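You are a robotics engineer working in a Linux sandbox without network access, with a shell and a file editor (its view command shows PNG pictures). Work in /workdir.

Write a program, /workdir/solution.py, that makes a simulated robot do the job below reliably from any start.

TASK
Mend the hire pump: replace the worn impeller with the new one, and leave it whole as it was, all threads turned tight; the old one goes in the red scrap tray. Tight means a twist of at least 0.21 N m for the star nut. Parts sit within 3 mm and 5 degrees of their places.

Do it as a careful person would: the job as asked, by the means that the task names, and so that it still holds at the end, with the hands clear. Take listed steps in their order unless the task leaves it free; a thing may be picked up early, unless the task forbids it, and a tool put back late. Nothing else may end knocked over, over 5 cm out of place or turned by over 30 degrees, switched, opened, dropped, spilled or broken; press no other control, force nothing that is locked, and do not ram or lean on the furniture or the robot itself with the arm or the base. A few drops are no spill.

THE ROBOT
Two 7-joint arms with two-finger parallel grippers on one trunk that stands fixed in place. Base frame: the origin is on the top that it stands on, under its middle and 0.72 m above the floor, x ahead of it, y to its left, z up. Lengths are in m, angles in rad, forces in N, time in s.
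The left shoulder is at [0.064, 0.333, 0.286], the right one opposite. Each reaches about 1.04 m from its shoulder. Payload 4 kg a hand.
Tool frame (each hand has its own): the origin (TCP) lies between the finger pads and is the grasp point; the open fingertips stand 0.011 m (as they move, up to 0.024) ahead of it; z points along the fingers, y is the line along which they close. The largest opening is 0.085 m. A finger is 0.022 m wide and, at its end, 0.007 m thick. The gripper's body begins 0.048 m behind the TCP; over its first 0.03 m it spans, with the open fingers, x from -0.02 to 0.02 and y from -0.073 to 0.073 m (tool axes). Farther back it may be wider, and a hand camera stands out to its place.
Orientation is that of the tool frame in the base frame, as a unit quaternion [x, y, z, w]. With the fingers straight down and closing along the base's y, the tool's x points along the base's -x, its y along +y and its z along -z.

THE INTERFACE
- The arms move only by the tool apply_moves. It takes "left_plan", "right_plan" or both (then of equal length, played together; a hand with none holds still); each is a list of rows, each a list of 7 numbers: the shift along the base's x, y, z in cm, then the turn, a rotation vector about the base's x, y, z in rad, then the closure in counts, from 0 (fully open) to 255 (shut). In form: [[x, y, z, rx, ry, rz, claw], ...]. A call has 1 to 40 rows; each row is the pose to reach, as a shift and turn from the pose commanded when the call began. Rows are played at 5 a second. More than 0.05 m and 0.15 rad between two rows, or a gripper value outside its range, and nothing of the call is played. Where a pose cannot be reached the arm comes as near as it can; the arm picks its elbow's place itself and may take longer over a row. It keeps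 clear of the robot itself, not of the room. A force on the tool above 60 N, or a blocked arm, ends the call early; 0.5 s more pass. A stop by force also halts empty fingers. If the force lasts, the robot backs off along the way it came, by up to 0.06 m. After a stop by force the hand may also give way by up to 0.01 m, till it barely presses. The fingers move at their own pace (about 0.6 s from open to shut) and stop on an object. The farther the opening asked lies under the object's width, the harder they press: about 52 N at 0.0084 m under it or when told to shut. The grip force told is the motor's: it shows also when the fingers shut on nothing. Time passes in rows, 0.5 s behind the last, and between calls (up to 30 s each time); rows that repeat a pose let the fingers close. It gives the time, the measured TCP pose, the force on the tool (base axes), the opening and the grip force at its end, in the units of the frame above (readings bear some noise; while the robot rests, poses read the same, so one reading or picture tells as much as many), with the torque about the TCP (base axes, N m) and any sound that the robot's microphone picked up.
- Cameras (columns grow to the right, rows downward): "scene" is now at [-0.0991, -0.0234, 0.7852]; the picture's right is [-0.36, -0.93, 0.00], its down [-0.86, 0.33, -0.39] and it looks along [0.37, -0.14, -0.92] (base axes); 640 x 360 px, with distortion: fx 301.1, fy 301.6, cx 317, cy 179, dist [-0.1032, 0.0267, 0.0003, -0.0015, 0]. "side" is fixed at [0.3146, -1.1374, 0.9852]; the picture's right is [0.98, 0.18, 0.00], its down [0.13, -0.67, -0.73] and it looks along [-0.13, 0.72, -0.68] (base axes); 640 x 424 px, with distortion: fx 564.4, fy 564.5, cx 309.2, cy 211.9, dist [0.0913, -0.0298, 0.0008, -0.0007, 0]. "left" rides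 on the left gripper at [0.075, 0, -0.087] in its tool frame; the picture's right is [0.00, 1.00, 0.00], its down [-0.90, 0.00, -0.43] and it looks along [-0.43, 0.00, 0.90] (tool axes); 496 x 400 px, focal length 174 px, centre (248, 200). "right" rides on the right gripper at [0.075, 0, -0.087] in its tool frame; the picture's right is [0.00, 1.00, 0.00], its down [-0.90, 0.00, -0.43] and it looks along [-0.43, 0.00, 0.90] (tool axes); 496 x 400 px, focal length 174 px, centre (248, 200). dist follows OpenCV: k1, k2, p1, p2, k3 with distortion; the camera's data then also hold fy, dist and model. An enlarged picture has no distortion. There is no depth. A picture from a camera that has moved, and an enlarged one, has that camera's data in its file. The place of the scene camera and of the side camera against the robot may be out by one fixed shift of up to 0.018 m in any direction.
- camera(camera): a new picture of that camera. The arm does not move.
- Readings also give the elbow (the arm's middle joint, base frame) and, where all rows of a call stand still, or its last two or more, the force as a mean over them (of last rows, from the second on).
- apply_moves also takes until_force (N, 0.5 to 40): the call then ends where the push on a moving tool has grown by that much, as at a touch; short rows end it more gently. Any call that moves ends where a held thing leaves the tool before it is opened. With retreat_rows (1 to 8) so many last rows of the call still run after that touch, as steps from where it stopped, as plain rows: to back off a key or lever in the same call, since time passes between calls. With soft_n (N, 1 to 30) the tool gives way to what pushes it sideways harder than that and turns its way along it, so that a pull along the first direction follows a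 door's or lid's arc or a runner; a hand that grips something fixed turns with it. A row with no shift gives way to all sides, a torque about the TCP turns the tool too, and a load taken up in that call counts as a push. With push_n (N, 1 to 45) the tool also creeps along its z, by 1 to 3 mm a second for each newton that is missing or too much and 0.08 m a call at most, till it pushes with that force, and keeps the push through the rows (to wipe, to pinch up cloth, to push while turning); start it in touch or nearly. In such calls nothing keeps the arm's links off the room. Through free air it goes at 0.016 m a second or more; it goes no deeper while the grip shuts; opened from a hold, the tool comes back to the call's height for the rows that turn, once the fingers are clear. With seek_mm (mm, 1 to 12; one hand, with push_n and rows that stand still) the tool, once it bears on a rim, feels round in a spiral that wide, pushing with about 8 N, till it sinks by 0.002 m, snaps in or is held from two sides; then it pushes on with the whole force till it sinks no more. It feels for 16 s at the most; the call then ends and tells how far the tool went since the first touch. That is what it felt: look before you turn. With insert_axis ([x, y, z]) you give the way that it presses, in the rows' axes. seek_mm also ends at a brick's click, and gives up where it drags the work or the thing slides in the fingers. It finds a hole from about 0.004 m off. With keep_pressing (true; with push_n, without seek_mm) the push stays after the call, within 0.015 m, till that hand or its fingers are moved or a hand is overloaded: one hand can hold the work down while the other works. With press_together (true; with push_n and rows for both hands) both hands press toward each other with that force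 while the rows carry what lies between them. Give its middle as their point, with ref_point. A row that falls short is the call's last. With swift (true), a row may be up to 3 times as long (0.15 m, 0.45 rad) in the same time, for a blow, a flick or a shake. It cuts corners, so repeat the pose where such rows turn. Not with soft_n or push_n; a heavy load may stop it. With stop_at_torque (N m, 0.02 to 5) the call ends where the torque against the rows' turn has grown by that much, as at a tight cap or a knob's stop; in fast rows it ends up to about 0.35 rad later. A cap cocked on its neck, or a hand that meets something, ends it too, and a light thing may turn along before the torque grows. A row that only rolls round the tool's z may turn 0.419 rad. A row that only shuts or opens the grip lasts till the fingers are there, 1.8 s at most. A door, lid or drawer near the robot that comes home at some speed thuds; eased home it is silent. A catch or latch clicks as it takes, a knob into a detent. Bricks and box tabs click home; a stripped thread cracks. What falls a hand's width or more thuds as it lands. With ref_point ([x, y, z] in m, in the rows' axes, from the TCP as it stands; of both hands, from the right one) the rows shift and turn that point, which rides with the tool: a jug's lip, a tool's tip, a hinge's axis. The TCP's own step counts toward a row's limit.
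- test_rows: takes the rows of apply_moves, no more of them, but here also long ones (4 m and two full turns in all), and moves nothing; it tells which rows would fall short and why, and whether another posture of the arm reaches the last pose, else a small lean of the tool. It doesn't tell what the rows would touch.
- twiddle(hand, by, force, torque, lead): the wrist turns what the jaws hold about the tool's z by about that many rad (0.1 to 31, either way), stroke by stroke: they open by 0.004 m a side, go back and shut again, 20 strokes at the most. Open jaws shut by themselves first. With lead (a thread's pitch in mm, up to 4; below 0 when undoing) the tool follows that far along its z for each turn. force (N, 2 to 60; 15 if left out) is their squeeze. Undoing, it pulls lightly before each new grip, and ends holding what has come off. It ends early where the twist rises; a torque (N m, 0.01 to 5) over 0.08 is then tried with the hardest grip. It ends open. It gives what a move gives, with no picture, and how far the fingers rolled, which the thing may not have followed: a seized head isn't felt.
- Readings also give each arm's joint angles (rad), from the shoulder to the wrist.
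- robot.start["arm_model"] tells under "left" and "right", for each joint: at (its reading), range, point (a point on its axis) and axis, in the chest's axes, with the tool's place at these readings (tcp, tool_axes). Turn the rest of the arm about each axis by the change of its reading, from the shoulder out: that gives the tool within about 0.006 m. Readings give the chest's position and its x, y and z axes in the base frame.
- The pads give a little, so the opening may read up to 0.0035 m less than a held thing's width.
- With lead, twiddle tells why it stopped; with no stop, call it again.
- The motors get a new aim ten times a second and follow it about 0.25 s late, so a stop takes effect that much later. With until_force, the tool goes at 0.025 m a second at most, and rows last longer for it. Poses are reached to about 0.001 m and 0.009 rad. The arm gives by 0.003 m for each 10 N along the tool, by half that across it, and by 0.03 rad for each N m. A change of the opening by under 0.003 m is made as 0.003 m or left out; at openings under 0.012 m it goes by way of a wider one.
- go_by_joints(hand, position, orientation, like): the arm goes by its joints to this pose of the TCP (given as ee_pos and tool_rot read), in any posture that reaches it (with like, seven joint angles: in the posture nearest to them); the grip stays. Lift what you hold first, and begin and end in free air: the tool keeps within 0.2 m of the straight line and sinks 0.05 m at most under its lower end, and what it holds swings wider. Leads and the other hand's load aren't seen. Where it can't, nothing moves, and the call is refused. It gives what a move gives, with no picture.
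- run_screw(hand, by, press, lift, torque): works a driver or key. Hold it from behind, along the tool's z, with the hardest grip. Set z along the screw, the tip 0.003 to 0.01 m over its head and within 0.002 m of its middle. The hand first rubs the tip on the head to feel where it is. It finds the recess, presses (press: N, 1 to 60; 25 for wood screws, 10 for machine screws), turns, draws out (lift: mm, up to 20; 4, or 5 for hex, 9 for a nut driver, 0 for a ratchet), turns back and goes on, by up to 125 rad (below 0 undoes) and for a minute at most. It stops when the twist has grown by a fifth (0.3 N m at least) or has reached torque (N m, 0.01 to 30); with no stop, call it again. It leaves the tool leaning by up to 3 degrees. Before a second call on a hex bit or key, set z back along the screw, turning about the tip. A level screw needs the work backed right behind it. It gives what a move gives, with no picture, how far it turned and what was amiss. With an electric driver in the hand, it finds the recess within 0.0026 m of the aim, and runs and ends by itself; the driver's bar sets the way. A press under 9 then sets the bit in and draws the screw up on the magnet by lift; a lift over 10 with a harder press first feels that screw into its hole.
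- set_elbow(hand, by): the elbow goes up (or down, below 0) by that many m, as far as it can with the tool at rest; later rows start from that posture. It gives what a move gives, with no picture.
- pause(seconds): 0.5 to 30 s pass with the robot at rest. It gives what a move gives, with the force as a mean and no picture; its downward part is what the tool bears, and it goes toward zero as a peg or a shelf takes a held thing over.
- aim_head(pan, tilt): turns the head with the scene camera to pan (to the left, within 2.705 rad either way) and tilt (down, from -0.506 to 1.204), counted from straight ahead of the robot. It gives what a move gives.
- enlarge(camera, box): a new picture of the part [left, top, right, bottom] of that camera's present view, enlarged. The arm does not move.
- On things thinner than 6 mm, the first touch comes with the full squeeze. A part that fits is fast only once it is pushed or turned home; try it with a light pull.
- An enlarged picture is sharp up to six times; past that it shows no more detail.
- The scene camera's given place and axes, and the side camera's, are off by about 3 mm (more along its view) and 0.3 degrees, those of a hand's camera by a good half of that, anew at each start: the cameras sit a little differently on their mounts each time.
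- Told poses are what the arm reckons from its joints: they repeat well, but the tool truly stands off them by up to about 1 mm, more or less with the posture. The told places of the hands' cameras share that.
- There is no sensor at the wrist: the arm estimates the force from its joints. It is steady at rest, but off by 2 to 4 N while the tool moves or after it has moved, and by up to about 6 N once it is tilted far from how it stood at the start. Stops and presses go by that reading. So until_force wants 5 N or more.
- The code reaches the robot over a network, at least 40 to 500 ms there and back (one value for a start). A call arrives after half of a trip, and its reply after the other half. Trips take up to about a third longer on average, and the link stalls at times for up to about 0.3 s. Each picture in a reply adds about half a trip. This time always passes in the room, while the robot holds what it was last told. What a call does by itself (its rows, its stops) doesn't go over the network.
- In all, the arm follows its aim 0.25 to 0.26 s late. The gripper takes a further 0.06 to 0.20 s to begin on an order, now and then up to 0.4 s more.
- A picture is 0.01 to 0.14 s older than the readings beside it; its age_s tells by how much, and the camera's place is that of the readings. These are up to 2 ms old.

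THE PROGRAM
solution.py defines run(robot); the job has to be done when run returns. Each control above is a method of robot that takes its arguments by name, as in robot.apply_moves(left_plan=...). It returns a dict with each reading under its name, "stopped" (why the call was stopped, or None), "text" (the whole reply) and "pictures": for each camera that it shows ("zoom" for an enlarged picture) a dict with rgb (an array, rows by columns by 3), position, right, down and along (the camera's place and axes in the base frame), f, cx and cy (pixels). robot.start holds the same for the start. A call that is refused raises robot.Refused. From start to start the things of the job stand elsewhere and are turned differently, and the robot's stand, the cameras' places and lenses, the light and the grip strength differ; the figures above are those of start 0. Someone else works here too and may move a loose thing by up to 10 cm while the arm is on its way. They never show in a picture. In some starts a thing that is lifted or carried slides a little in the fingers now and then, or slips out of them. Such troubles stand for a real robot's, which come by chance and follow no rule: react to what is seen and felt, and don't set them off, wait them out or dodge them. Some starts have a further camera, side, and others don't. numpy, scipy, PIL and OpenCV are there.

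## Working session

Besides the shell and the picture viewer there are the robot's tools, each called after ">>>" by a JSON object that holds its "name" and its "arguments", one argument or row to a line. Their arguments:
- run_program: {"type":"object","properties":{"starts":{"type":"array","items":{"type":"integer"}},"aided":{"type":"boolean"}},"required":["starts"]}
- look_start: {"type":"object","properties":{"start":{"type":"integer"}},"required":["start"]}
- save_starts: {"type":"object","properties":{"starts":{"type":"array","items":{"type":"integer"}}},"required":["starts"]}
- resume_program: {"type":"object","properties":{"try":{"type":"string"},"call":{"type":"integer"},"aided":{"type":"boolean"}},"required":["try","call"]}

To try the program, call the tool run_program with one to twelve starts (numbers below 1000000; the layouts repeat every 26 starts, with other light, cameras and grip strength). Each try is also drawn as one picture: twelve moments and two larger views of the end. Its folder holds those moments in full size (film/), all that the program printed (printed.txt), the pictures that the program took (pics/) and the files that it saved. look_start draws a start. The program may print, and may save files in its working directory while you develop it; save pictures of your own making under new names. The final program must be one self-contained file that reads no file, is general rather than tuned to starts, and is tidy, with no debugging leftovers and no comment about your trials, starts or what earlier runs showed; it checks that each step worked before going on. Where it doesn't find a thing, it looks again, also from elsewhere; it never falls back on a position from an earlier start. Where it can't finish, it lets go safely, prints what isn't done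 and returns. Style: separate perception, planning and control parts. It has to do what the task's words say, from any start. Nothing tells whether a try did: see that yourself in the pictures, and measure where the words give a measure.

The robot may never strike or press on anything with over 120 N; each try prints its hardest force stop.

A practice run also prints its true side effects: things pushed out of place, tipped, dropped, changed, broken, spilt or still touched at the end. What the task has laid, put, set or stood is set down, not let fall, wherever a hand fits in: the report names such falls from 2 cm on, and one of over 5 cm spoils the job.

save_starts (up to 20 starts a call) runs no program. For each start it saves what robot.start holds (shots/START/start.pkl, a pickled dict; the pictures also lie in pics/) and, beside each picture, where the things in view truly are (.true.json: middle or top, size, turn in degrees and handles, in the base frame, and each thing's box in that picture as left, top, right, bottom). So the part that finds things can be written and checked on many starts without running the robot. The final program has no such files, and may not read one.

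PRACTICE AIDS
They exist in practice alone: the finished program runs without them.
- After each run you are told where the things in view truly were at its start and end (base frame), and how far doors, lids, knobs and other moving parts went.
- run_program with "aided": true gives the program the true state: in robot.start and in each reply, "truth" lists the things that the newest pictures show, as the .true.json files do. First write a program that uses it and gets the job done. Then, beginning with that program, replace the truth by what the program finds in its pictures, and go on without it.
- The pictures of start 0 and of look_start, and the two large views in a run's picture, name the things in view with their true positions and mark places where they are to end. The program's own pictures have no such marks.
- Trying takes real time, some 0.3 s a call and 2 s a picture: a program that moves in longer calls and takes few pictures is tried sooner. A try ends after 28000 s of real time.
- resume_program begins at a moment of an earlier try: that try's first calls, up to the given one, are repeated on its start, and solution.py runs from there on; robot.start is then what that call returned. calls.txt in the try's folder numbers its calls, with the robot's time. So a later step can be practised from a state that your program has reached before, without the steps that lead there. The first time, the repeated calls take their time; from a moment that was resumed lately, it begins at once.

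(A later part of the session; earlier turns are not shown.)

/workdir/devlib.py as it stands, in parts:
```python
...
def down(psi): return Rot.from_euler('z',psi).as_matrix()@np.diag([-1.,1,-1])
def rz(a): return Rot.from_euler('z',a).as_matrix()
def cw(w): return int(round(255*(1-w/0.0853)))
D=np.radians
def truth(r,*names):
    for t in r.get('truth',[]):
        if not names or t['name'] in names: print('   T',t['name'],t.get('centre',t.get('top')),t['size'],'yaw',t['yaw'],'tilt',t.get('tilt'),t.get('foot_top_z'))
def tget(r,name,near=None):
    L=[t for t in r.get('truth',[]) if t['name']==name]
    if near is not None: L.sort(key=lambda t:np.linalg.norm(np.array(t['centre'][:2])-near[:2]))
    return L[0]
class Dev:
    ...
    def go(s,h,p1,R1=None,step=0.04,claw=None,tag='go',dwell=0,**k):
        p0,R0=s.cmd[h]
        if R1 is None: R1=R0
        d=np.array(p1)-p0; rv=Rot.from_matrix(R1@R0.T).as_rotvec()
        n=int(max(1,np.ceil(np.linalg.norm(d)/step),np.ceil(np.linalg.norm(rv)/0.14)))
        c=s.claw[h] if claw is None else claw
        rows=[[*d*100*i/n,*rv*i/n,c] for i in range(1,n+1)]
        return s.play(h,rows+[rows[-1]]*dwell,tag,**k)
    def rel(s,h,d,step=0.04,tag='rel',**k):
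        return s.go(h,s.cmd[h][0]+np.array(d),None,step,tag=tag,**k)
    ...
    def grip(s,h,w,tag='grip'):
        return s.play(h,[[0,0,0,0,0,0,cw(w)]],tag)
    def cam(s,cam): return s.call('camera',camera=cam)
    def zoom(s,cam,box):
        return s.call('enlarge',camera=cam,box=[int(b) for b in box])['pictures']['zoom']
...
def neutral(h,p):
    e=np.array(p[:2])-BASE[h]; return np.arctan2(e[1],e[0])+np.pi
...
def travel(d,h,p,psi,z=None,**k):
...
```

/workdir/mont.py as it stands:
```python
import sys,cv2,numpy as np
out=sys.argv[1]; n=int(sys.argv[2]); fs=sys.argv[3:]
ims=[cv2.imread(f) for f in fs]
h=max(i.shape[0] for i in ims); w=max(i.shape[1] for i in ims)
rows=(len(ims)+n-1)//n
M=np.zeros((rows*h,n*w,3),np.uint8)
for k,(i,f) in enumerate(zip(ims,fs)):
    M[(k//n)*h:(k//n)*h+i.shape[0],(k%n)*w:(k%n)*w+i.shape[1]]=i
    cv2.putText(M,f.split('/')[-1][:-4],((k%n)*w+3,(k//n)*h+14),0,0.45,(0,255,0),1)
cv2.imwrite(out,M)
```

>>> {"name": "resume_program", "arguments": {
  "try": "runs/009_start9",
  "call": 134,
  "aided": true
}}

```text
start 9: the program ran to its end; ended at 297 s after 32 calls; force stops 0; side effects: wj impeller worn is still touched; picture: runs/010_start9/film.png
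truly, at the start (base frame, m): wear plate middle [0.11, -0.1, 0.146], turned -90.0 degrees; strainer middle [0.11, -0.1, 0.163], turned -90.0 degrees; new impeller middle [0.257, -0.352, 0.018], turned -111.0 degrees; star nut middle [0.11, -0.022, 0.155], turned -90.0 degrees; star nut middle [0.11, -0.178, 0.155], turned -90.0 degrees; scrap top [0.1, 0.15, 0.004], turned -90.0 degrees; leaflet middle [0.462, -0.217, 0.133], turned -85.0 degrees
truly, at the end (base frame, m): wear plate middle [0.46, 0.099, 0.012], turned -90.0 degrees; strainer middle [0.29, 0.119, 0.024], turned -90.0 degrees; new impeller middle [0.257, -0.352, 0.018], turned -111.0 degrees; star nut middle [0.42, 0.28, 0.012], turned 87.0 degrees; star nut middle [0.479, 0.28, 0.012], turned 74.0 degrees; worn impeller middle [0.09, -0.1, 0.263], turned -90.0 degrees; scrap top [0.1, 0.15, 0.004], turned -90.0 degrees; red scrap tray middle [0.1, 0.15, 0.015], turned -90.0 degrees; leaflet middle [0.462, -0.217, 0.133], turned -85.0 degrees
0.9 -2.3] M [-0.12 0.14 0.13] w48.0 41 q [0.89 0.76 0.57 1.81 -0.58 0.74 -0.01]   r2
#9 go t276.0 [460.1 99.5 30.7] yaw-179.8 e [0.1 -0.5 5.7] [-2 2 4] F [-0.4 0.5 -2.6] M [0.01 0.09 0.21] w48.0 40 q [0.87 0.79 0.55 1.81 -0.60 0.71 0.01] stopped in row 7 (left hand): the force on the tool changed by as much as was asked; the c  r3
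#10 grip t277.2 [460.3 99.4 30.8] yaw-179.8 e [0.2 -0.1 0.1] [-2 2 4] F [0.0 0.4 -0.6] M [0.01 0.13 0.22] w70.4 0 q [0.87 0.79 0.55 1.81 -0.60 0.71 0.01]   r1
#11 rel t278.3 [460.1 99.8 91.0] yaw-179.8 e [0.0 0.3 0.3] [-2 2 4] F [0.1 -0.4 -0.4] M [-0.06 0.03 0.15] w70.4 0 q [0.92 0.68 0.61 1.78 -0.50 0.85 -0.07]   r1
   T wear plate [0.46, 0.099, 0.012] [0.184, 0.136, 0.023] yaw -90.0 tilt 0 [0.0, 0.023]
#14 travel t283.9 [110.8 -98.8 259.2] yaw-179.8 e [0.8 1.2 -0.8] [-2 4 4] F [0.2 0.0 -1.3] M [-0.06 0.03 0.14] w59.6 0 q [1.88 0.36 0.61 1.62 -0.22 1.22 -1.23]   r3
#15 go t285.7 [109.6 -100.0 199.6] yaw-179.8 e [-0.4 0.0 -0.4] [-2 4 4] F [0.1 -0.2 -0.2] M [0.16 0.07 0.10] w59.6 0 q [1.85 0.43 0.57 1.74 -0.27 1.05 -1.20]   r2
   T worn impeller [0.11, -0.1, 0.132] [0.09, 0.09, 0.036] yaw -90.0 tilt 0 [0.114, 0.15]
#18 go t287.4 [110.0 -99.5 161.6] yaw-179.8 e [0.0 0.5 -0.4] [0 2 4] F [0.2 0.5 -0.4] M [-0.01 0.12 0.29] w40.4 0 q [1.84 0.49 0.57 1.79 -0.32 0.95 -1.15]   r1
#19 grip t288.4 [110.1 -99.9 161.5] yaw-179.8 e [0.1 0.1 -0.5] [-2 2 4] F [0.7 -2.0 -0.5] M [0.13 0.19 0.22] w26.0 41 q [1.84 0.49 0.57 1.79 -0.32 0.95 -1.15]   r1
#22 rel t289.8 [110.1 -99.9 161.5] yaw-179.8 e [0.1 0.1 -4.5] [-2 2 4] F [1.1 -3.7 -9.0] M [0.02 0.24 0.27] w26.0 41 q [1.84 0.49 0.56 1.79 -0.32 0.95 -1.15]   r2
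#23 rel t291.2 [110.1 -99.9 161.5] yaw-179.8 e [0.1 0.1 -10.5] [-2 2 4] F [1.7 -7.5 -21.7] M [-0.11 0.26 0.27] w26.0 41 q [1.84 0.49 0.56 1.79 -0.32 0.95 -1.15]   r2
#24 rel t293.0 [109.9 -99.3 182.1] yaw-179.8 e [-0.1 0.7 0.1] [-2 2 4] F [1.0 -0.4 -4.0] M [0.04 0.25 -0.03] w26.0 41 q [1.85 0.46 0.58 1.76 -0.29 1.00 -1.17]  ['heard: pop'] r3
   T worn impeller [0.11, -0.1, 0.153] [0.09, 0.09, 0.036] yaw -90.0 tilt 0 [0.135, 0.171]
#26 rel t294.9 [109.9 -99.5 232.2] yaw-179.8 e [-0.1 0.5 0.2] [-2 2 4] F [1.1 0.4 -4.5] M [0.02 0.19 0.09] w26.0 41 q [1.87 0.39 0.59 1.68 -0.24 1.14 -1.22]   r3
   T worn impeller [0.11, -0.099, 0.203] [0.09, 0.09, 0.036] yaw -90.0 tilt 0 [0.185, 0.221]
#29 rel t296.7 [89.7 -99.6 292.5] yaw-179.8 e [-0.3 0.4 0.5] [-2 2 4] F [0.5 -0.4 -4.4] M [0.03 -0.09 -0.08] w26.0 41 q [1.94 0.34 0.62 1.55 -0.20 1.32 -1.30]   r2
```

```bash
cd /workdir; R=$(ls -d runs/* | tail -1); echo $R; head -c 2500 $R/printed.txt; ls $R/pics/*.png | xargs -n1 basename | tr '\n' ' '
```

```text
runs/010_start9
#1 go t266.2 [110.3 -100.5 164.1] yaw179.9 e [0.3 -0.5 -0.9] [4 -0 -2] F [-0.1 0.3 0.2] M [-0.07 0.09 0.20] w69.6 0 q [1.87 0.50 0.61 1.78 -0.34 0.97 -1.13]   r1
#2 grip t267.9 [110.2 -100.1 164.3] yaw179.9 e [0.2 -0.1 -0.7] [-6 2 -2] F [0.5 0.4 0.6] M [-0.14 0.14 0.19] w48.0 41 q [1.87 0.49 0.61 1.79 -0.34 0.96 -1.12]   r3
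   T wear plate [0.11, -0.1, 0.146] [0.184, 0.136, 0.023] yaw -90.0 tilt 0 [0.134, 0.157]
#4 rel t269.8 [110.4 -100.4 224.7] yaw179.9 e [0.4 -0.4 -0.3] [-4 0 -2] F [0.1 -0.1 -3.3] M [-0.01 0.12 -0.02] w48.0 41 q [1.90 0.41 0.63 1.69 -0.27 1.12 -1.19]   r3
   T wear plate [0.11, -0.101, 0.206] [0.184, 0.136, 0.023] yaw -90.0 tilt 0 [0.194, 0.217]
#7 travel t272.4 [460.1 100.3 223.9] yaw-179.8 e [0.1 0.3 -1.1] [-6 -0 4] F [0.9 -0.6 -4.2] M [-0.06 0.22 0.07] w48.0 41 q [0.99 0.49 0.72 1.60 -0.35 1.18 -0.20]   r4
#8 go t274.0 [460.3 100.0 43.9] yaw-179.7 e [0.3 0.0 -1.1] [0 2 6] F [0.6 0.9 -2.3] M [-0.12 0.14 0.13] w48.0 41 q [0.89 0.76 0.57 1.81 -0.58 0.74 -0.01]   r2
#9 go t276.0 [460.1 99.5 30.7] yaw-179.8 e [0.1 -0.5 5.7] [-2 2 4] F [-0.4 0.5 -2.6] M [0.01 0.09 0.21] w48.0 40 q [0.87 0.79 0.55 1.81 -0.60 0.71 0.01] stopped in row 7 (left hand): the force on the tool changed by as much as was asked; the c  r3
#10 grip t277.2 [460.3 99.4 30.8] yaw-179.8 e [0.2 -0.1 0.1] [-2 2 4] F [0.0 0.4 -0.6] M [0.01 0.13 0.22] w70.4 0 q [0.87 0.79 0.55 1.81 -0.60 0.71 0.01]   r1
#11 rel t278.3 [460.1 99.8 91.0] yaw-179.8 e [0.0 0.3 0.3] [-2 2 4] F [0.1 -0.4 -0.4] M [-0.06 0.03 0.15] w70.4 0 q [0.92 0.68 0.61 1.78 -0.50 0.85 -0.07]   r1
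   T wear plate [0.46, 0.099, 0.012] [0.184, 0.136, 0.023] yaw -90.0 tilt 0 [0.0, 0.023]
#14 travel t283.9 [110.8 -98.8 259.2] yaw-179.8 e [0.8 1.2 -0.8] [-2 4 4] F [0.2 0.0 -1.3] M [-0.06 0.03 0.14] w59.6 0 q [1.88 0.36 0.61 1.62 -0.22 1.22 -1.23]   r3
#15 go t285.7 [109.6 -100.0 199.6] yaw-179.8 e [-0.4 0.0 -0.4] [-2 4 4] F [0.1 -0.2 -0.2] M [0.16 0.07 0.10] w59.6 0 q [1.85 0.43 0.57 1.74 -0.27 1.05 -1.20]   r2
   T worn impeller [0.11, -0.1, 0.132] [0.09, 0.09, 0.036] yaw -90.0 tilt 0 [0.114, 0.15]
#18 go t287.4 [110.0 -99.5 161.6] yaw-179.8 e [0.0 0.5 -0.4] [0 2 4] F [0.2 0.5 -0.4] M [-0.01 0.12 0.29] w40.4 0 q [1.84 0.49 0.57 1.79 -0.32 0.95 -1.15]   r1
#19 grip t288.4 [110.1 -99.9 161.5] yaw-179.8 e [0.1 0.1 -0.5] [-2 2 4] F [0.7 -2.0 -0.5] M [0.13 0.19 0.22] w26.0 41 q [1.84 0.49 0.57 1.79 -0.32 0.95 -1.15]   r1
#22 rel t289.8 [110.1 -99.9 161.5] yaw-179.8 e [0.1 0.1 -4.5] [-2 2 4] F [1.1 -3.7 -9.0] M [0.02 0.24 171_left.png 173_left.png 174_zoom.png 180_left.png 185_left.png 186_zoom.png 189_left.png 190_zoom.png 194_left.png 196_left.png 197_zoom.png 199_left.png 200_zoom.png 201_zoom.png 
```

```bash
cd /workdir; R=runs/010_start9/pics; python3 mont.py pics/m.png 3 $R/174_zoom.png $R/186_zoom.png $R/190_zoom.png $R/196_left.png $R/197_zoom.png $R/200_zoom.png
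```

```text
(no output)
```

View /workdir/pics/m.png

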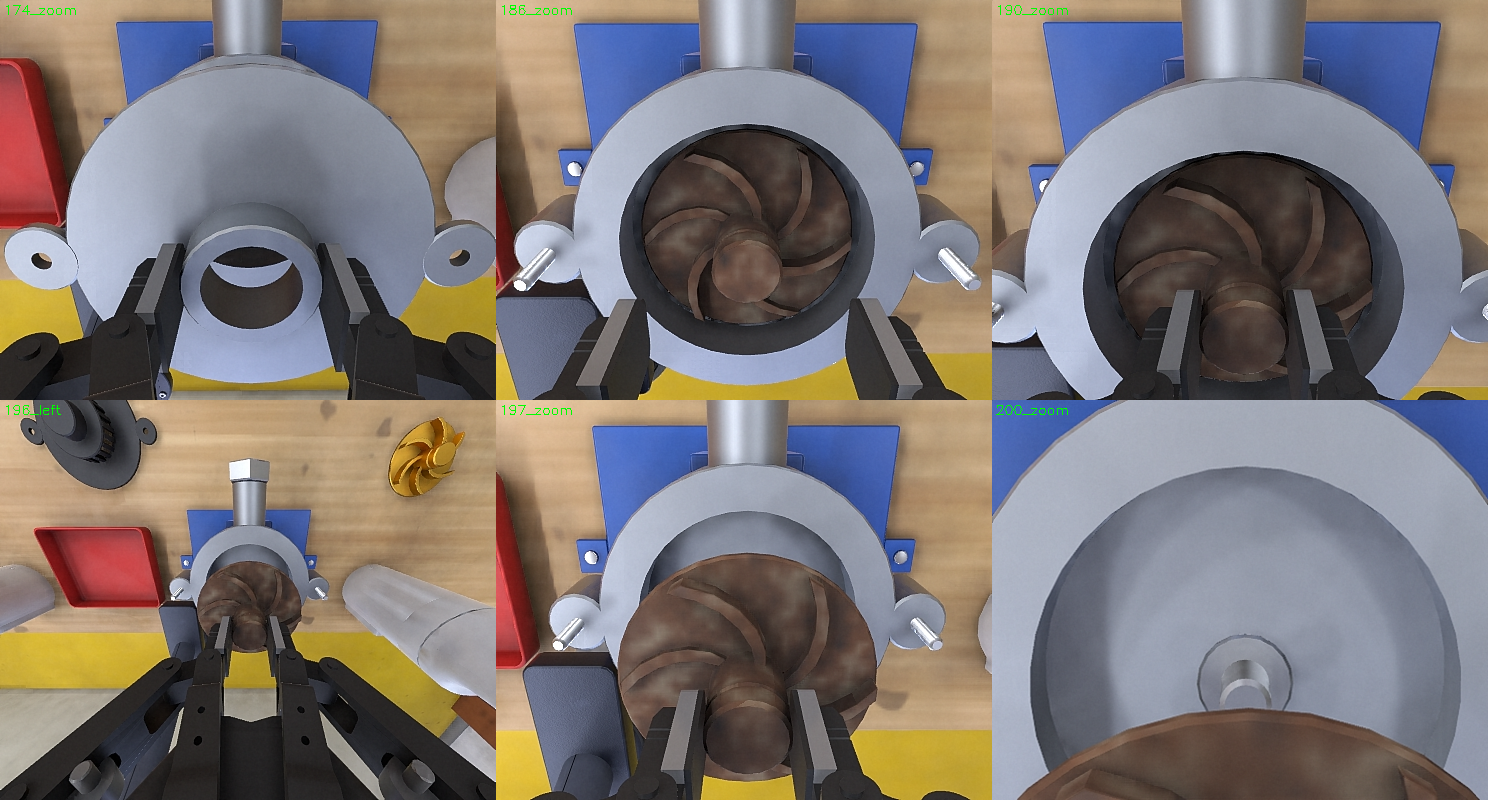

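```bash
cd /workdir; tail -3 runs/010_start9/calls.txt; cat > solution.py <<'E'
import sys; sys.path.insert(0,'/workdir')
from devlib import *
def run(robot):
    d=Dev(robot); h='left'; d.claw[h]=255
    c=np.array([0.11,-0.1,0.]); 
    d.go(h,c+[-0.04,0.1,0.29],down(D(180))); d.zoom('scene',[290,200,400,262]); d.cam(h)
    d.go(h,c+[0.0,0.1,0.20],down(D(90))); d.cam(h); d.zoom(h,[207,40,289,106])
    d.go(h,c+[0.0,0.1,0.22],down(D(180)))
    d.go(h,c+[0,0,0.22],down(D(180)))
    for off in (0.004,0.003,0.002,0.001):
        d.go(h,c+[off,0,0.19],tag=None)
        d.go(h,c+[off,0,0.158],step=0.003,until_force=8,tag='touch %.3f'%off); r=d.cam(h); truth(r,'worn impeller')
        d.go(h,c+[off,0,0.195],down(D(180)),step=0.01,tag='up')
    d.go(h,c+[0,0,0.19],tag=None)
    d.go(h,c+[0,0,0.158],step=0.003,until_force=8,tag='touch 0'); r=d.cam(h); truth(r,'worn impeller')
    for k in range(6):
        d.rel(h,[0,0,-0.003],step=0.001,tag='push'); r=d.cam(h); truth(r,'worn impeller')
        if d.st['left_force'][2]>45: break
E
```

```text
164 296.8 s camera
165 296.9 s enlarge
166 297.0 s enlarge
```

>>> {"name": "resume_program", "arguments": {
  "try": "runs/010_start9",
  "call": 164,
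  "aided": true
}}

```text
start 9: the program ran to its end; ended at 336 s after 39 calls; force stops 0; side effects: wj impeller worn is still touched; picture: runs/011_start9/film.png
truly, at the start (base frame, m): wear plate middle [0.11, -0.1, 0.146], turned -90.0 degrees; strainer middle [0.11, -0.1, 0.163], turned -90.0 degrees; new impeller middle [0.257, -0.352, 0.018], turned -111.0 degrees; star nut middle [0.11, -0.022, 0.155], turned -90.0 degrees; star nut middle [0.11, -0.178, 0.155], turned -90.0 degrees; scrap top [0.1, 0.15, 0.004], turned -90.0 degrees; leaflet middle [0.462, -0.217, 0.133], turned -85.0 degrees
truly, at the end (base frame, m): wear plate middle [0.371, 0.098, 0.012], turned -76.0 degrees; strainer middle [0.276, 0.168, 0.024], turned -85.0 degrees; new impeller middle [0.257, -0.352, 0.018], turned -111.0 degrees; star nut middle [0.42, 0.28, 0.012], turned 87.0 degrees; star nut middle [0.479, 0.28, 0.012], turned 74.0 degrees; worn impeller middle [0.11, -0.1, 0.132], turned -90.0 degrees; scrap top [0.1, 0.15, 0.004], turned -90.0 degrees; red scrap tray middle [0.1, 0.15, 0.015], turned -90.0 degrees; leaflet middle [0.462, -0.217, 0.133], turned -85.0 degrees
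e [0.8 -0.1 0.0] [-4 2 -4] F [0.1 -1.0 0.2] M [0.08 0.01 0.05] w0.0 32 q [1.57 0.41 0.18 1.73 -0.09 1.01 -1.36]   r2
#22 touch 0.001 t322.6 [111.0 -100.3 174.2] yaw179.8 e [0.0 -0.3 16.2] [-4 2 -4] F [0.1 1.1 0.8] M [-0.15 0.02 0.23] w0.0 32 q [1.57 0.43 0.17 1.76 -0.09 0.95 -1.36] stopped in row 8 (left hand): the force on the tool changed by as much as was asked; the c  r3
   T worn impeller [0.11, -0.1, 0.132] [0.09, 0.09, 0.036] yaw -90.0 tilt 0 [0.114, 0.15]
#24 up t323.9 [110.8 -99.5 195.3] yaw179.8 e [-0.2 0.5 0.3] [-6 2 -4] F [0.5 -1.1 -2.0] M [0.18 -0.07 -0.08] w0.0 32 q [1.57 0.40 0.18 1.74 -0.08 1.00 -1.36]   r1
#26 touch 0 t326.9 [109.6 -99.4 174.3] yaw179.8 e [-0.4 0.6 16.3] [-4 2 -4] F [-0.3 -0.5 0.7] M [0.24 -0.11 0.18] w0.0 32 q [1.57 0.43 0.17 1.77 -0.09 0.95 -1.36] stopped in row 8 (left hand): the force on the tool changed by as much as was asked; the c  r3
   T worn impeller [0.11, -0.1, 0.132] [0.09, 0.09, 0.036] yaw -90.0 tilt 0 [0.114, 0.15]
#28 push t328.4 [109.6 -99.4 174.3] yaw179.8 e [0.0 0.0 3.0] [-4 2 -4] F [-0.2 1.1 6.2] M [0.30 -0.08 0.19] w0.0 31 q [1.57 0.43 0.17 1.77 -0.09 0.94 -1.36]   r2
   T worn impeller [0.11, -0.1, 0.132] [0.09, 0.09, 0.036] yaw -90.0 tilt 0 [0.114, 0.15]
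#30 push t329.9 [109.6 -99.4 174.3] yaw179.8 e [0.0 0.0 6.0] [-6 2 -4] F [-0.6 3.0 12.4] M [0.34 -0.11 0.19] w0.0 31 q [1.57 0.43 0.17 1.77 -0.09 0.94 -1.36]   r2
   T worn impeller [0.11, -0.1, 0.132] [0.09, 0.09, 0.036] yaw -90.0 tilt 0 [0.114, 0.15]
#32 push t331.4 [109.6 -99.4 174.2] yaw179.8 e [0.0 0.0 8.9] [-6 2 -4] F [-1.0 4.6 18.4] M [0.42 -0.12 0.19] w0.0 31 q [1.57 0.43 0.17 1.77 -0.09 0.94 -1.36]   r2
   T worn impeller [0.11, -0.1, 0.132] [0.09, 0.09, 0.036] yaw -90.0 tilt 0 [0.114, 0.15]
#34 push t332.9 [109.6 -99.4 174.2] yaw179.8 e [0.0 0.0 11.9] [-8 2 -4] F [-1.0 6.6 24.3] M [0.43 -0.09 0.19] w0.0 31 q [1.57 0.43 0.17 1.77 -0.09 0.94 -1.36]   r2
   T worn impeller [0.11, -0.1, 0.132] [0.09, 0.09, 0.036] yaw -90.0 tilt 0 [0.114, 0.15]
#36 push t334.5 [109.6 -99.3 174.2] yaw179.8 e [0.0 0.1 14.9] [-8 2 -4] F [-1.3 8.4 30.5] M [0.48 -0.10 0.19] w0.0 31 q [1.57 0.43 0.17 1.77 -0.09 0.94 -1.36]   r2
   T worn impeller [0.11, -0.1, 0.132] [0.09, 0.09, 0.036] yaw -90.0 tilt 0 [0.114, 0.15]
#38 push t335.9 [109.6 -99.3 174.2] yaw179.8 e [0.0 0.1 17.9] [-8 2 -4] F [-1.5 10.1 36.3] M [0.53 -0.08 0.19] w0.0 31 q [1.57 0.43 0.17 1.77 -0.09 0.94 -1.36]   r2
   T worn impeller [0.11, -0.1, 0.132] [0.09, 0.09, 0.036] yaw -90.0 tilt 0 [0.114, 0.15]
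```

```bash
cd /workdir; R=$(ls -d runs/* | tail -1); echo $R; head -c 3300 $R/printed.txt | sed 's/q \[[^]]*\]//'; ls $R/pics/*.png | xargs -n1 basename | tr '\n' ' '
```

```text
runs/011_start9
#1 go t298.7 [71.1 0.5 290.1] yaw179.9 e [1.1 0.5 0.1] [-4 4 -2] F [0.4 0.7 -2.0] M [-0.08 0.11 0.18] w0.0 32    r2
#4 go t302.0 [110.6 0.3 199.7] yaw89.7 e [0.6 0.3 -0.3] [7 4 -6] F [0.2 0.4 0.1] M [-0.14 0.16 0.22] w0.0 32    r3
#7 go t305.4 [110.4 -0.2 219.6] yaw179.8 e [0.4 -0.2 -0.4] [-4 2 -4] F [1.0 0.5 -1.3] M [-0.20 0.04 -0.08] w0.0 32    r3
#8 go t306.6 [109.8 -100.0 219.1] yaw179.8 e [-0.2 0.0 -0.9] [2 2 -4] F [0.7 -0.1 -0.8] M [0.03 0.15 0.20] w0.0 32    r1
#10 touch 0.004 t309.5 [114.6 -100.1 174.3] yaw179.8 e [0.6 -0.1 16.3] [-4 2 -4] F [1.4 0.2 0.9] M [0.16 0.23 0.16] w0.0 33  stopped in row 8 (left hand): the force on the tool changed by as much as was asked; the c  r2
   T worn impeller [0.11, -0.1, 0.132] [0.09, 0.09, 0.036] yaw -90.0 tilt 0 [0.114, 0.15]
#12 up t310.8 [113.9 -99.9 195.2] yaw179.8 e [-0.1 0.1 0.2] [-6 2 -4] F [0.8 -0.4 -1.0] M [0.12 0.05 -0.02] w0.0 32    r1
#14 touch 0.003 t313.8 [112.8 -100.5 174.0] yaw179.8 e [-0.2 -0.5 16.0] [-2 2 -4] F [-0.6 0.8 0.5] M [0.04 -0.18 0.27] w0.0 32  stopped in row 8 (left hand): the force on the tool changed by as much as was asked; the c  r3
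   T worn impeller [0.11, -0.1, 0.132] [0.09, 0.09, 0.036] yaw -90.0 tilt 0 [0.114, 0.15]
#16 up t315.1 [112.6 -99.8 195.7] yaw179.8 e [-0.4 0.2 0.7] [-6 2 -4] F [1.6 0.4 -0.5] M [-0.05 0.19 0.05] w0.0 31    r2
#18 touch 0.002 t318.1 [111.7 -99.9 174.2] yaw179.8 e [-0.3 0.1 16.2] [-4 2 -4] F [0.3 0.1 0.7] M [0.10 0.09 0.32] w0.0 32  stopped in row 8 (left hand): the force on the tool changed by as much as was asked; the c  r3
   T worn impeller [0.11, -0.1, 0.132] [0.09, 0.09, 0.036] yaw -90.0 tilt 0 [0.114, 0.15]
#20 up t319.5 [112.8 -100.1 195.0] yaw179.8 e [0.8 -0.1 0.0] [-4 2 -4] F [0.1 -1.0 0.2] M [0.08 0.01 0.05] w0.0 32    r2
#22 touch 0.001 t322.6 [111.0 -100.3 174.2] yaw179.8 e [0.0 -0.3 16.2] [-4 2 -4] F [0.1 1.1 0.8] M [-0.15 0.02 0.23] w0.0 32  stopped in row 8 (left hand): the force on the tool changed by as much as was asked; the c  r3
   T worn impeller [0.11, -0.1, 0.132] [0.09, 0.09, 0.036] yaw -90.0 tilt 0 [0.114, 0.15]
#24 up t323.9 [110.8 -99.5 195.3] yaw179.8 e [-0.2 0.5 0.3] [-6 2 -4] F [0.5 -1.1 -2.0] M [0.18 -0.07 -0.08] w0.0 32    r1
#26 touch 0 t326.9 [109.6 -99.4 174.3] yaw179.8 e [-0.4 0.6 16.3] [-4 2 -4] F [-0.3 -0.5 0.7] M [0.24 -0.11 0.18] w0.0 32  stopped in row 8 (left hand): the force on the tool changed by as much as was asked; the c  r3
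   T worn impeller [0.11, -0.1, 0.132] [0.09, 0.09, 0.036] yaw -90.0 tilt 0 [0.114, 0.15]
#28 push t328.4 [109.6 -99.4 174.3] yaw179.8 e [0.0 0.0 3.0] [-4 2 -4] F [-0.2 1.1 6.2] M [0.30 -0.08 0.19] w0.0 31    r2
   T worn impeller [0.11, -0.1, 0.132] [0.09, 0.09, 0.036] yaw -90.0 tilt 0 [0.114, 0.15]
#30 push t329.9 [1201_left.png 203_zoom.png 204_left.png 206_left.png 207_zoom.png 213_left.png 217_left.png 221_left.png 225_left.png 230_left.png 232_left.png 234_left.png 236_left.png 238_left.png 240_left.png 242_left.png 
```

```bash
cd /workdir; sed -n '130,168p' runs/011_start9/calls.txt | tr '\n' ';'; echo; sed -n '130,168p' runs/010_start9/calls.txt | tr '\n' ';'; ls runs/011_start9 runs/011_start9/film
```

```text
130 259.2 s apply_moves;131 259.3 s camera;132 260.7 s apply_moves;133 263.4 s apply_moves;134 265.2 s apply_moves;135 266.2 s apply_moves;136 267.9 s apply_moves;137 267.9 s camera;138 269.8 s apply_moves;139 269.9 s camera;140 270.0 s enlarge;141 271.4 s apply_moves;142 273.0 s apply_moves;143 275.0 s apply_moves;144 276.4 s apply_moves;145 277.5 s apply_moves;146 277.6 s camera;147 279.4 s apply_moves;148 283.5 s apply_moves;149 284.4 s apply_moves;150 284.5 s camera;151 284.7 s enlarge;152 286.9 s apply_moves;153 288.1 s apply_moves;154 288.1 s camera;155 288.3 s enlarge;156 289.5 s apply_moves;157 290.9 s apply_moves;158 292.7 s apply_moves;159 292.8 s camera;160 294.6 s apply_moves;161 294.7 s camera;162 294.8 s enlarge;163 296.4 s apply_moves;164 296.5 s camera;165 298.7 s apply_moves;166 298.8 s enlarge;167 298.9 s camera;168 302.0 s apply_moves;
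130 259.2 s apply_moves;131 259.3 s camera;132 260.7 s apply_moves;133 263.4 s apply_moves;134 265.2 s apply_moves;135 266.2 s apply_moves;136 267.9 s apply_moves;137 267.9 s camera;138 269.8 s apply_moves;139 269.9 s camera;140 270.0 s enlarge;141 272.4 s apply_moves;142 274.0 s apply_moves;143 276.0 s apply_moves;144 277.2 s apply_moves;145 278.3 s apply_moves;146 278.4 s camera;147 280.8 s apply_moves;148 283.9 s apply_moves;149 285.7 s apply_moves;150 285.8 s camera;151 285.9 s enlarge;152 287.4 s apply_moves;153 288.4 s apply_moves;154 288.4 s camera;155 288.6 s enlarge;156 289.8 s apply_moves;157 291.2 s apply_moves;158 293.0 s apply_moves;159 293.1 s camera;160 294.9 s apply_moves;161 295.0 s camera;162 295.1 s enlarge;163 296.7 s apply_moves;164 296.8 s camera;165 296.9 s enlarge;166 297.0 s enlarge;runs/011_start9:
calls.txt
film
film.png
pics
printed.txt
solution.py

runs/011_start9/film:
00_263s.png
01_263s.png
02_278s.png
03_278s.png
04_293s.png
05_293s.png
06_309s.png
07_309s.png
08_327s.png
09_327s.png
10_336s.png
11_336s.png
```

View /workdir/runs/011_start9/film.png

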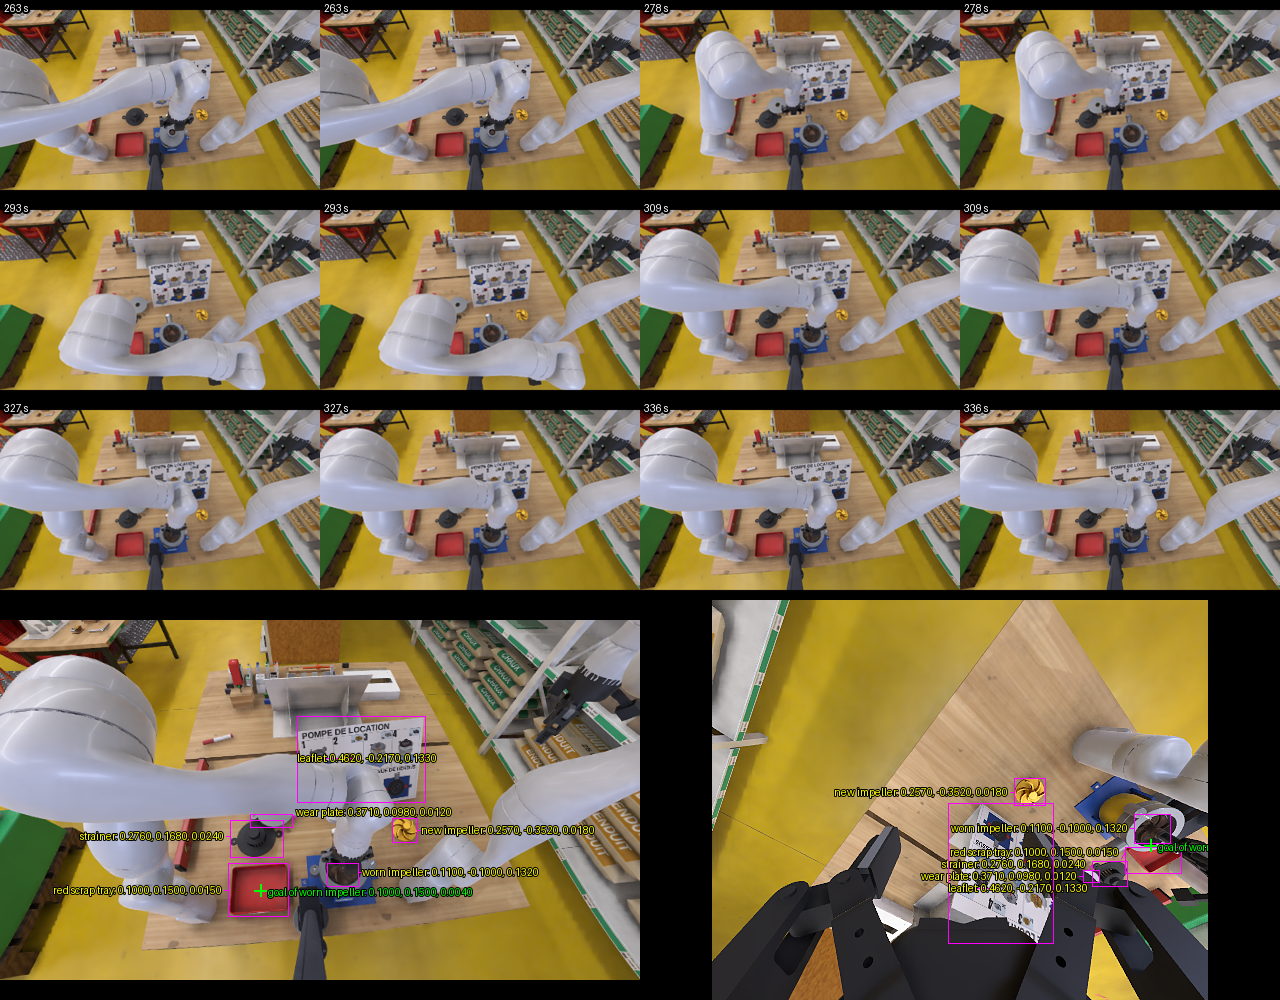

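```bash
cd /workdir; cat > solution.py <<'E'
import sys; sys.path.insert(0,'/workdir')
from devlib import *
def run(robot):
    d=Dev(robot); h='left'
    c=np.array([0.11,-0.1,0.]); u=np.array([0,-1.,0]); 
    d.go(h,c+[0,0,0.165],down(D(180)),tag=None); d.grip(h,0.0,None)
    d.rel(h,[0,0,0.06],step=0.01,tag=None)
    spot=[0.46,0.1]
    travel(d,h,spot+[0.045],D(180)); r=d.cam(h); truth(r,'wear plate')
    if d.st['left_width']<0.04: return
    d.go(h,spot+[0.025],step=0.003,until_force=5,tag=None); d.grip(h,0.07,None); d.rel(h,[0,0,0.06],tag=None)
    travel(d,h,c+[0,0,0.20],D(180),z=0.26,claw=cw(0.04))
    d.go(h,c+[0,0,0.160],step=0.01); d.grip(h,0.0)
    d.rel(h,[0,0,0.03],step=0.003); r=d.cam(h); truth(r,'worn impeller')
    d.go(h,c+[0.0,0.0,0.25],down(D(180)));d.go(h,c+[0.0,0.09,0.25],down(D(130))); d.zoom('scene',[290,200,400,262]); d.cam(h); d.zoom(h,[60,60,260,220])
    d.go(h,c+[0,0,0.25],down(D(180)))
    for off in (0.004,0.003,0.002,0.001):
        d.go(h,c+[off,0,0.19],tag=None)
        d.go(h,c+[off,0,0.158],step=0.003,until_force=8,tag='touch %.3f'%off); r=d.cam(h); truth(r,'worn impeller')
        d.go(h,c+[off,0,0.195],down(D(180)),step=0.01,tag='up')
    d.go(h,c+[0,0,0.19],tag=None)
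    d.go(h,c+[0,0,0.158],step=0.003,until_force=8,tag='touch 0'); r=d.cam(h); truth(r,'worn impeller')
    for k in range(8):
        d.rel(h,[0,0,-0.003],step=0.001,tag='push'); r=d.cam(h); truth(r,'worn impeller')
        if d.st['left_force'][2]>42: break
E
```

```text
(no output)
```

>>> {"name": "resume_program", "arguments": {
  "try": "runs/009_start9",
  "call": 134,
  "aided": true
}}

```text
start 9: the program ran to its end; ended at 329 s after 57 calls; force stops 0; side effects: wj impeller worn is still touched; picture: runs/012_start9/film.png
truly, at the start (base frame, m): wear plate middle [0.11, -0.1, 0.146], turned -90.0 degrees; strainer middle [0.11, -0.1, 0.163], turned -90.0 degrees; new impeller middle [0.257, -0.352, 0.018], turned -111.0 degrees; star nut middle [0.11, -0.022, 0.155], turned -90.0 degrees; star nut middle [0.11, -0.178, 0.155], turned -90.0 degrees; scrap top [0.1, 0.15, 0.004], turned -90.0 degrees; leaflet middle [0.462, -0.217, 0.133], turned -85.0 degrees
truly, at the end (base frame, m): wear plate middle [0.46, 0.099, 0.012], turned -90.0 degrees; strainer middle [0.29, 0.119, 0.024], turned -90.0 degrees; new impeller middle [0.257, -0.352, 0.018], turned -111.0 degrees; star nut middle [0.42, 0.28, 0.012], turned 87.0 degrees; star nut middle [0.479, 0.28, 0.012], turned 74.0 degrees; worn impeller middle [0.11, -0.1, 0.132], turned -91.0 degrees; scrap top [0.1, 0.15, 0.004], turned -90.0 degrees; red scrap tray middle [0.1, 0.15, 0.015], turned -90.0 degrees; leaflet middle [0.462, -0.217, 0.133], turned -85.0 degrees
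, 0.152]
#38 up t312.7 [111.5 -99.2 195.2] yaw-180.0 e [0.5 0.8 0.2] [0 2 0] F [1.6 -0.5 -3.1] M [0.02 0.27 0.02] w26.0 41 q [1.84 0.44 0.56 1.74 -0.27 1.04 -1.19]   r2
#40 touch 0 t316.3 [110.6 -100.2 161.1] yaw-180.0 e [0.6 -0.2 3.1] [0 0 0] F [-0.5 0.9 3.1] M [0.09 -0.10 0.28] w26.0 40 q [1.82 0.48 0.53 1.79 -0.30 0.94 -1.16]   r4
   T worn impeller [0.11, -0.1, 0.133] [0.09, 0.09, 0.036] yaw -90.0 tilt 0 [0.115, 0.151]
#42 push t317.8 [110.5 -100.4 161.0] yaw-180.0 e [0.5 -0.4 6.0] [-2 2 0] F [-1.2 1.0 9.0] M [0.18 -0.10 0.28] w26.0 41 q [1.82 0.48 0.53 1.79 -0.30 0.94 -1.16]   r2
   T worn impeller [0.11, -0.1, 0.133] [0.09, 0.09, 0.036] yaw -90.0 tilt 0 [0.115, 0.151]
#44 push t319.3 [110.5 -100.4 161.0] yaw-180.0 e [0.5 -0.4 9.0] [-2 2 0] F [-1.4 2.8 15.2] M [0.25 -0.07 0.27] w26.0 41 q [1.82 0.48 0.53 1.79 -0.30 0.94 -1.16]   r2
   T worn impeller [0.11, -0.1, 0.133] [0.09, 0.09, 0.036] yaw -90.0 tilt 0 [0.115, 0.151]
#46 push t320.8 [110.5 -100.4 160.9] yaw179.9 e [0.5 -0.4 11.9] [-4 4 -2] F [-1.5 5.2 21.7] M [0.24 -0.04 0.26] w26.0 41 q [1.82 0.48 0.53 1.79 -0.30 0.94 -1.16]   r2
   T worn impeller [0.11, -0.1, 0.133] [0.09, 0.09, 0.036] yaw -90.0 tilt 0 [0.115, 0.151]
#48 push t322.4 [110.6 -100.1 159.2] yaw-180.0 e [0.6 -0.1 13.2] [-6 6 0] F [-2.6 7.0 25.4] M [0.15 -0.20 0.26] w26.0 41 q [1.81 0.48 0.53 1.80 -0.30 0.93 -1.16]   r2
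   T worn impeller [0.11, -0.1, 0.133] [0.09, 0.09, 0.036] yaw -90.0 tilt 0 [0.115, 0.151]
#50 push t323.9 [110.7 -100.3 156.6] yaw-180.0 e [0.7 -0.3 13.6] [-6 6 0] F [-1.9 6.8 24.6] M [0.18 -0.18 0.23] w26.0 41 q [1.81 0.49 0.52 1.80 -0.30 0.93 -1.15]   r2
   T worn impeller [0.11, -0.1, 0.133] [0.09, 0.09, 0.036] yaw -91.0 tilt 0 [0.115, 0.151]
#52 push t325.4 [110.4 -100.0 154.7] yaw-180.0 e [0.4 0.0 14.7] [-2 4 0] F [-0.5 10.1 28.7] M [0.21 -0.03 0.22] w26.0 41 q [1.81 0.49 0.52 1.80 -0.30 0.93 -1.16]  ['heard: snap'] r3
   T worn impeller [0.11, -0.1, 0.132] [0.09, 0.09, 0.036] yaw -91.0 tilt 0 [0.114, 0.15]
#54 push t326.9 [110.4 -100.0 154.7] yaw-180.0 e [0.4 0.0 17.7] [-2 4 0] F [-0.8 12.1 35.2] M [0.27 -0.02 0.21] w26.0 41 q [1.81 0.49 0.52 1.80 -0.30 0.93 -1.16]   r3
   T worn impeller [0.11, -0.1, 0.132] [0.09, 0.09, 0.036] yaw -91.0 tilt 0 [0.114, 0.15]
#56 push t328.4 [110.4 -100.0 154.7] yaw-180.0 e [0.4 0.0 20.7] [-2 4 0] F [-1.2 13.7 41.4] M [0.35 -0.04 0.21] w26.0 41 q [1.81 0.49 0.52 1.80 -0.30 0.93 -1.16]   r3
   T worn impeller [0.11, -0.1, 0.132] [0.09, 0.09, 0.036] yaw -91.0 tilt 0 [0.114, 0.15]
```

```bash
cd /workdir; R=$(ls -d runs/* | tail -1); echo $R; head -n -14 $R/printed.txt | sed 's/q \[[^]]*\]//'; ls $R/pics/*.png | xargs -n1 basename | tr '\n' ' '
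```

```text
runs/012_start9
#4 travel t272.0 [460.2 100.6 224.2] yaw-179.8 e [0.2 0.6 -0.8] [-6 -0 4] F [0.2 0.1 -3.7] M [-0.19 -0.03 0.13] w48.0 41    r4
#5 go t273.6 [460.0 100.0 44.2] yaw-179.7 e [0.0 0.0 -0.8] [-4 -2 6] F [1.4 -0.6 -3.0] M [0.11 0.25 0.05] w48.0 40    r3
   T wear plate [0.46, 0.1, 0.025] [0.184, 0.136, 0.023] yaw -90.0 tilt 0 [0.014, 0.037]
#11 travel t283.5 [110.5 -99.9 260.3] yaw-179.8 e [0.5 0.1 0.3] [-4 0 4] F [1.0 0.0 -1.0] M [-0.04 0.21 0.15] w40.4 0    r3
#12 go t285.3 [109.8 -100.3 199.9] yaw-179.8 e [-0.2 -0.3 -0.1] [-4 0 4] F [0.3 0.3 -1.2] M [0.04 0.14 0.17] w40.4 0    r2
#13 go t286.9 [110.3 -99.8 159.8] yaw-179.8 e [0.3 0.2 -0.2] [-2 0 4] F [0.1 0.6 -0.1] M [-0.04 0.09 0.38] w40.4 0    r1
#14 grip t288.1 [110.3 -99.9 160.0] yaw-179.8 e [0.3 0.1 0.0] [-4 0 4] F [0.3 -0.5 -0.1] M [0.04 0.16 0.40] w26.0 41    r2
#15 rel t290.7 [109.6 -99.8 189.6] yaw-179.8 e [-0.4 0.2 -0.4] [-2 0 4] F [1.9 -0.3 -3.7] M [0.15 0.26 0.04] w26.0 42   ['heard: pop'] r4
   T worn impeller [0.11, -0.1, 0.162] [0.09, 0.09, 0.036] yaw -90.0 tilt 0 [0.143, 0.18]
#17 go t291.9 [110.6 -100.1 249.9] yaw-179.8 e [0.6 -0.1 -0.1] [-2 -2 4] F [-0.6 -0.2 -3.9] M [-0.09 -0.11 0.13] w26.0 41    r2
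#18 go t293.9 [110.3 -10.0 250.4] yaw130.2 e [0.3 0.0 0.4] [-3 -1 4] F [-0.1 -0.8 -2.7] M [0.18 -0.18 0.18] w26.0 40    r3
#22 go t296.3 [110.2 -100.1 250.2] yaw-179.9 e [0.2 -0.1 0.2] [0 2 2] F [1.0 0.9 -2.9] M [-0.13 0.12 -0.02] w26.0 41    r3
#24 touch 0.004 t298.9 [114.3 -100.4 183.8] yaw-180.0 e [0.3 -0.4 25.8] [0 2 0] F [0.7 1.1 -3.2] M [-0.17 0.07 0.05] w26.0 41  stopped in row 5 (left hand): the force on the tool changed by as much as was asked; the c  r2
   T worn impeller [0.114, -0.1, 0.156] [0.09, 0.09, 0.036] yaw -90.0 tilt 0 [0.138, 0.174]
#26 up t300.0 [113.0 -99.4 195.4] yaw-180.0 e [-1.0 0.6 0.4] [0 2 0] F [1.5 -0.9 -3.2] M [0.08 0.10 -0.04] w26.0 41    r1
#28 touch 0.003 t302.6 [112.2 -99.6 183.6] yaw-180.0 e [-0.8 0.4 25.6] [0 2 0] F [1.2 0.7 -3.0] M [-0.08 0.16 0.27] w26.0 40  stopped in row 5 (left hand): the force on the tool changed by as much as was asked; the c  r2
   T worn impeller [0.112, -0.1, 0.156] [0.09, 0.09, 0.036] yaw -90.0 tilt 1 [0.137, 0.175]
#30 up t303.7 [113.2 -100.3 195.5] yaw-180.0 e [0.2 -0.3 0.5] [0 2 0] F [0.0 -0.1 -2.5] M [0.01 -0.03 0.04] w26.0 40    r2
#32 touch 0.002 t306.0 [112.4 -100.4 183.6] yaw-180.0 e [0.4 -0.4 25.6] [0 2 0] F [0.2 0.3 -2.8] M [-0.08 -0.12 0.16] w26.0 40  stopped in row 5 (left hand): the force on the tool changed by as much as was asked; the c  r2
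   T worn impeller [0.112, -0.1, 0.156] [0.09, 0.09, 0.036] yaw -90.0 tilt 1 [0.137, 0.175]
#34 up t307.2 [112.4 -99.6 195.3] yaw179.9 e [0.4 0.4 0.3] [0 2 -2] F [0.1 -1.0 -3.0] M [0.16 -0.09 0.05] w26.0 41    r2
#36 touch 0.001 t311.1 [110.6 -100.1 161.0] yaw-180.0 e [-0.4 -0.1 3.0] [0 2 0] F [-0.3 -0.9 -1.8] M [0.27 0.02 0.23] w26.0 41  stopped in row 11 (left hand): the force on the tool changed by as much as was asked; the   r5
   T worn impeller [0.11, -0.1, 0.133] [0.09, 0.09, 0.036] yaw -90.0 tilt 0 [0.115, 0.152]
#38 up t312.7 [111.5 -99.2 195.2] yaw-180.0 e [0.5 0.8 0.2] [0 2 0] F [1.6 -0.5 -3.1] M [0.02 0.27 0.02] w26.0 41    r2
#40 touch 0 t316.3 [110.6 -100.2 161.1] yaw-180.0 e [0.6 -0.2 3.1] [0 0 0] F [-0.5 0.9 3.1] M [0.09 -0.10 0.28] w26.0 40    r4
   T worn impeller [0.11, -0.1, 0.133] [0.09, 0.09, 0.036] yaw -90.0 tilt 0 [0.115, 0.151]
#42 push t317.8 [110.5 -100.4 161.0] yaw-180.0 e [0.5 -0.4 6.0] [-2 2 0] F [-1.2 1.0 9.0] M [0.18 -0.10 0.28] w26.0 41    r2
   T worn impeller [0.11, -0.1, 0.133] [0.09, 0.09, 0.036] yaw -90.0 tilt 0 [0.115, 0.151]
174_left.png 185_left.png 189_zoom.png 190_left.png 191_zoom.png 195_left.png 199_left.png 203_left.png 208_left.png 212_left.png 214_left.png 216_left.png 218_left.png 220_left.png 222_left.png 224_left.png 226_left.png 229_left.png 
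```

```bash
cd /workdir; R=runs/012_start9/pics; python3 mont.py pics/m.png 3 $R/189_zoom.png $R/190_left.png $R/191_zoom.png; cat > solution.py <<'E'
import sys; sys.path.insert(0,'/workdir')
from devlib import *
def proj(pic,P):
    e=np.array(P)-pic['position']; return np.array([e@pic['right'],e@pic['down']])/(e@pic['along'])*pic['f']+[pic['cx'],pic['cy']]
def lookat(d,h,P,half):
    pic=d.cam(h)['pictures'][h]; q=proj(pic,P); d.zoom(h,[q[0]-half*1.24,q[1]-half,q[0]+half*1.24,q[1]+half])
def run(robot):
    d=Dev(robot); h='left'
    r=d.cam('scene'); 
    n=np.array(tget(r,'new impeller')['centre']); c=np.array(tget(r,'strainer')['centre']); u=np.array([0,-1.,0]); v=np.array([1.,0,0])
    travel(d,'right',[0.3,-0.6,0.42],neutral('right',[0.3,-0.6])-D(90))
    # leaning hand so that the camera looks nearly level
    for tgt,off,half in((c+[0,0,-0.003],[0.17,0.14,0.03],45),):
        R=rz(D(-140+180))@np.diag([-1.,1,-1]); R=rz(D(40+180))@np.diag([-1.,1,-1])
        R=R@Rot.from_euler('y',-D(42)).as_matrix()
        d.go(h,[0.3,0.06,0.33],down(D(110))); d.go(h,[0.3,0.06,0.30],down(D(220)))
        d.go(h,[0.23,0.0,0.16],R); lookat(d,h,c+[0,0.078,-0.008],33); lookat(d,h,c,55)
        lookat(d,h,n,33)
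E
```

```text
(no output)
```

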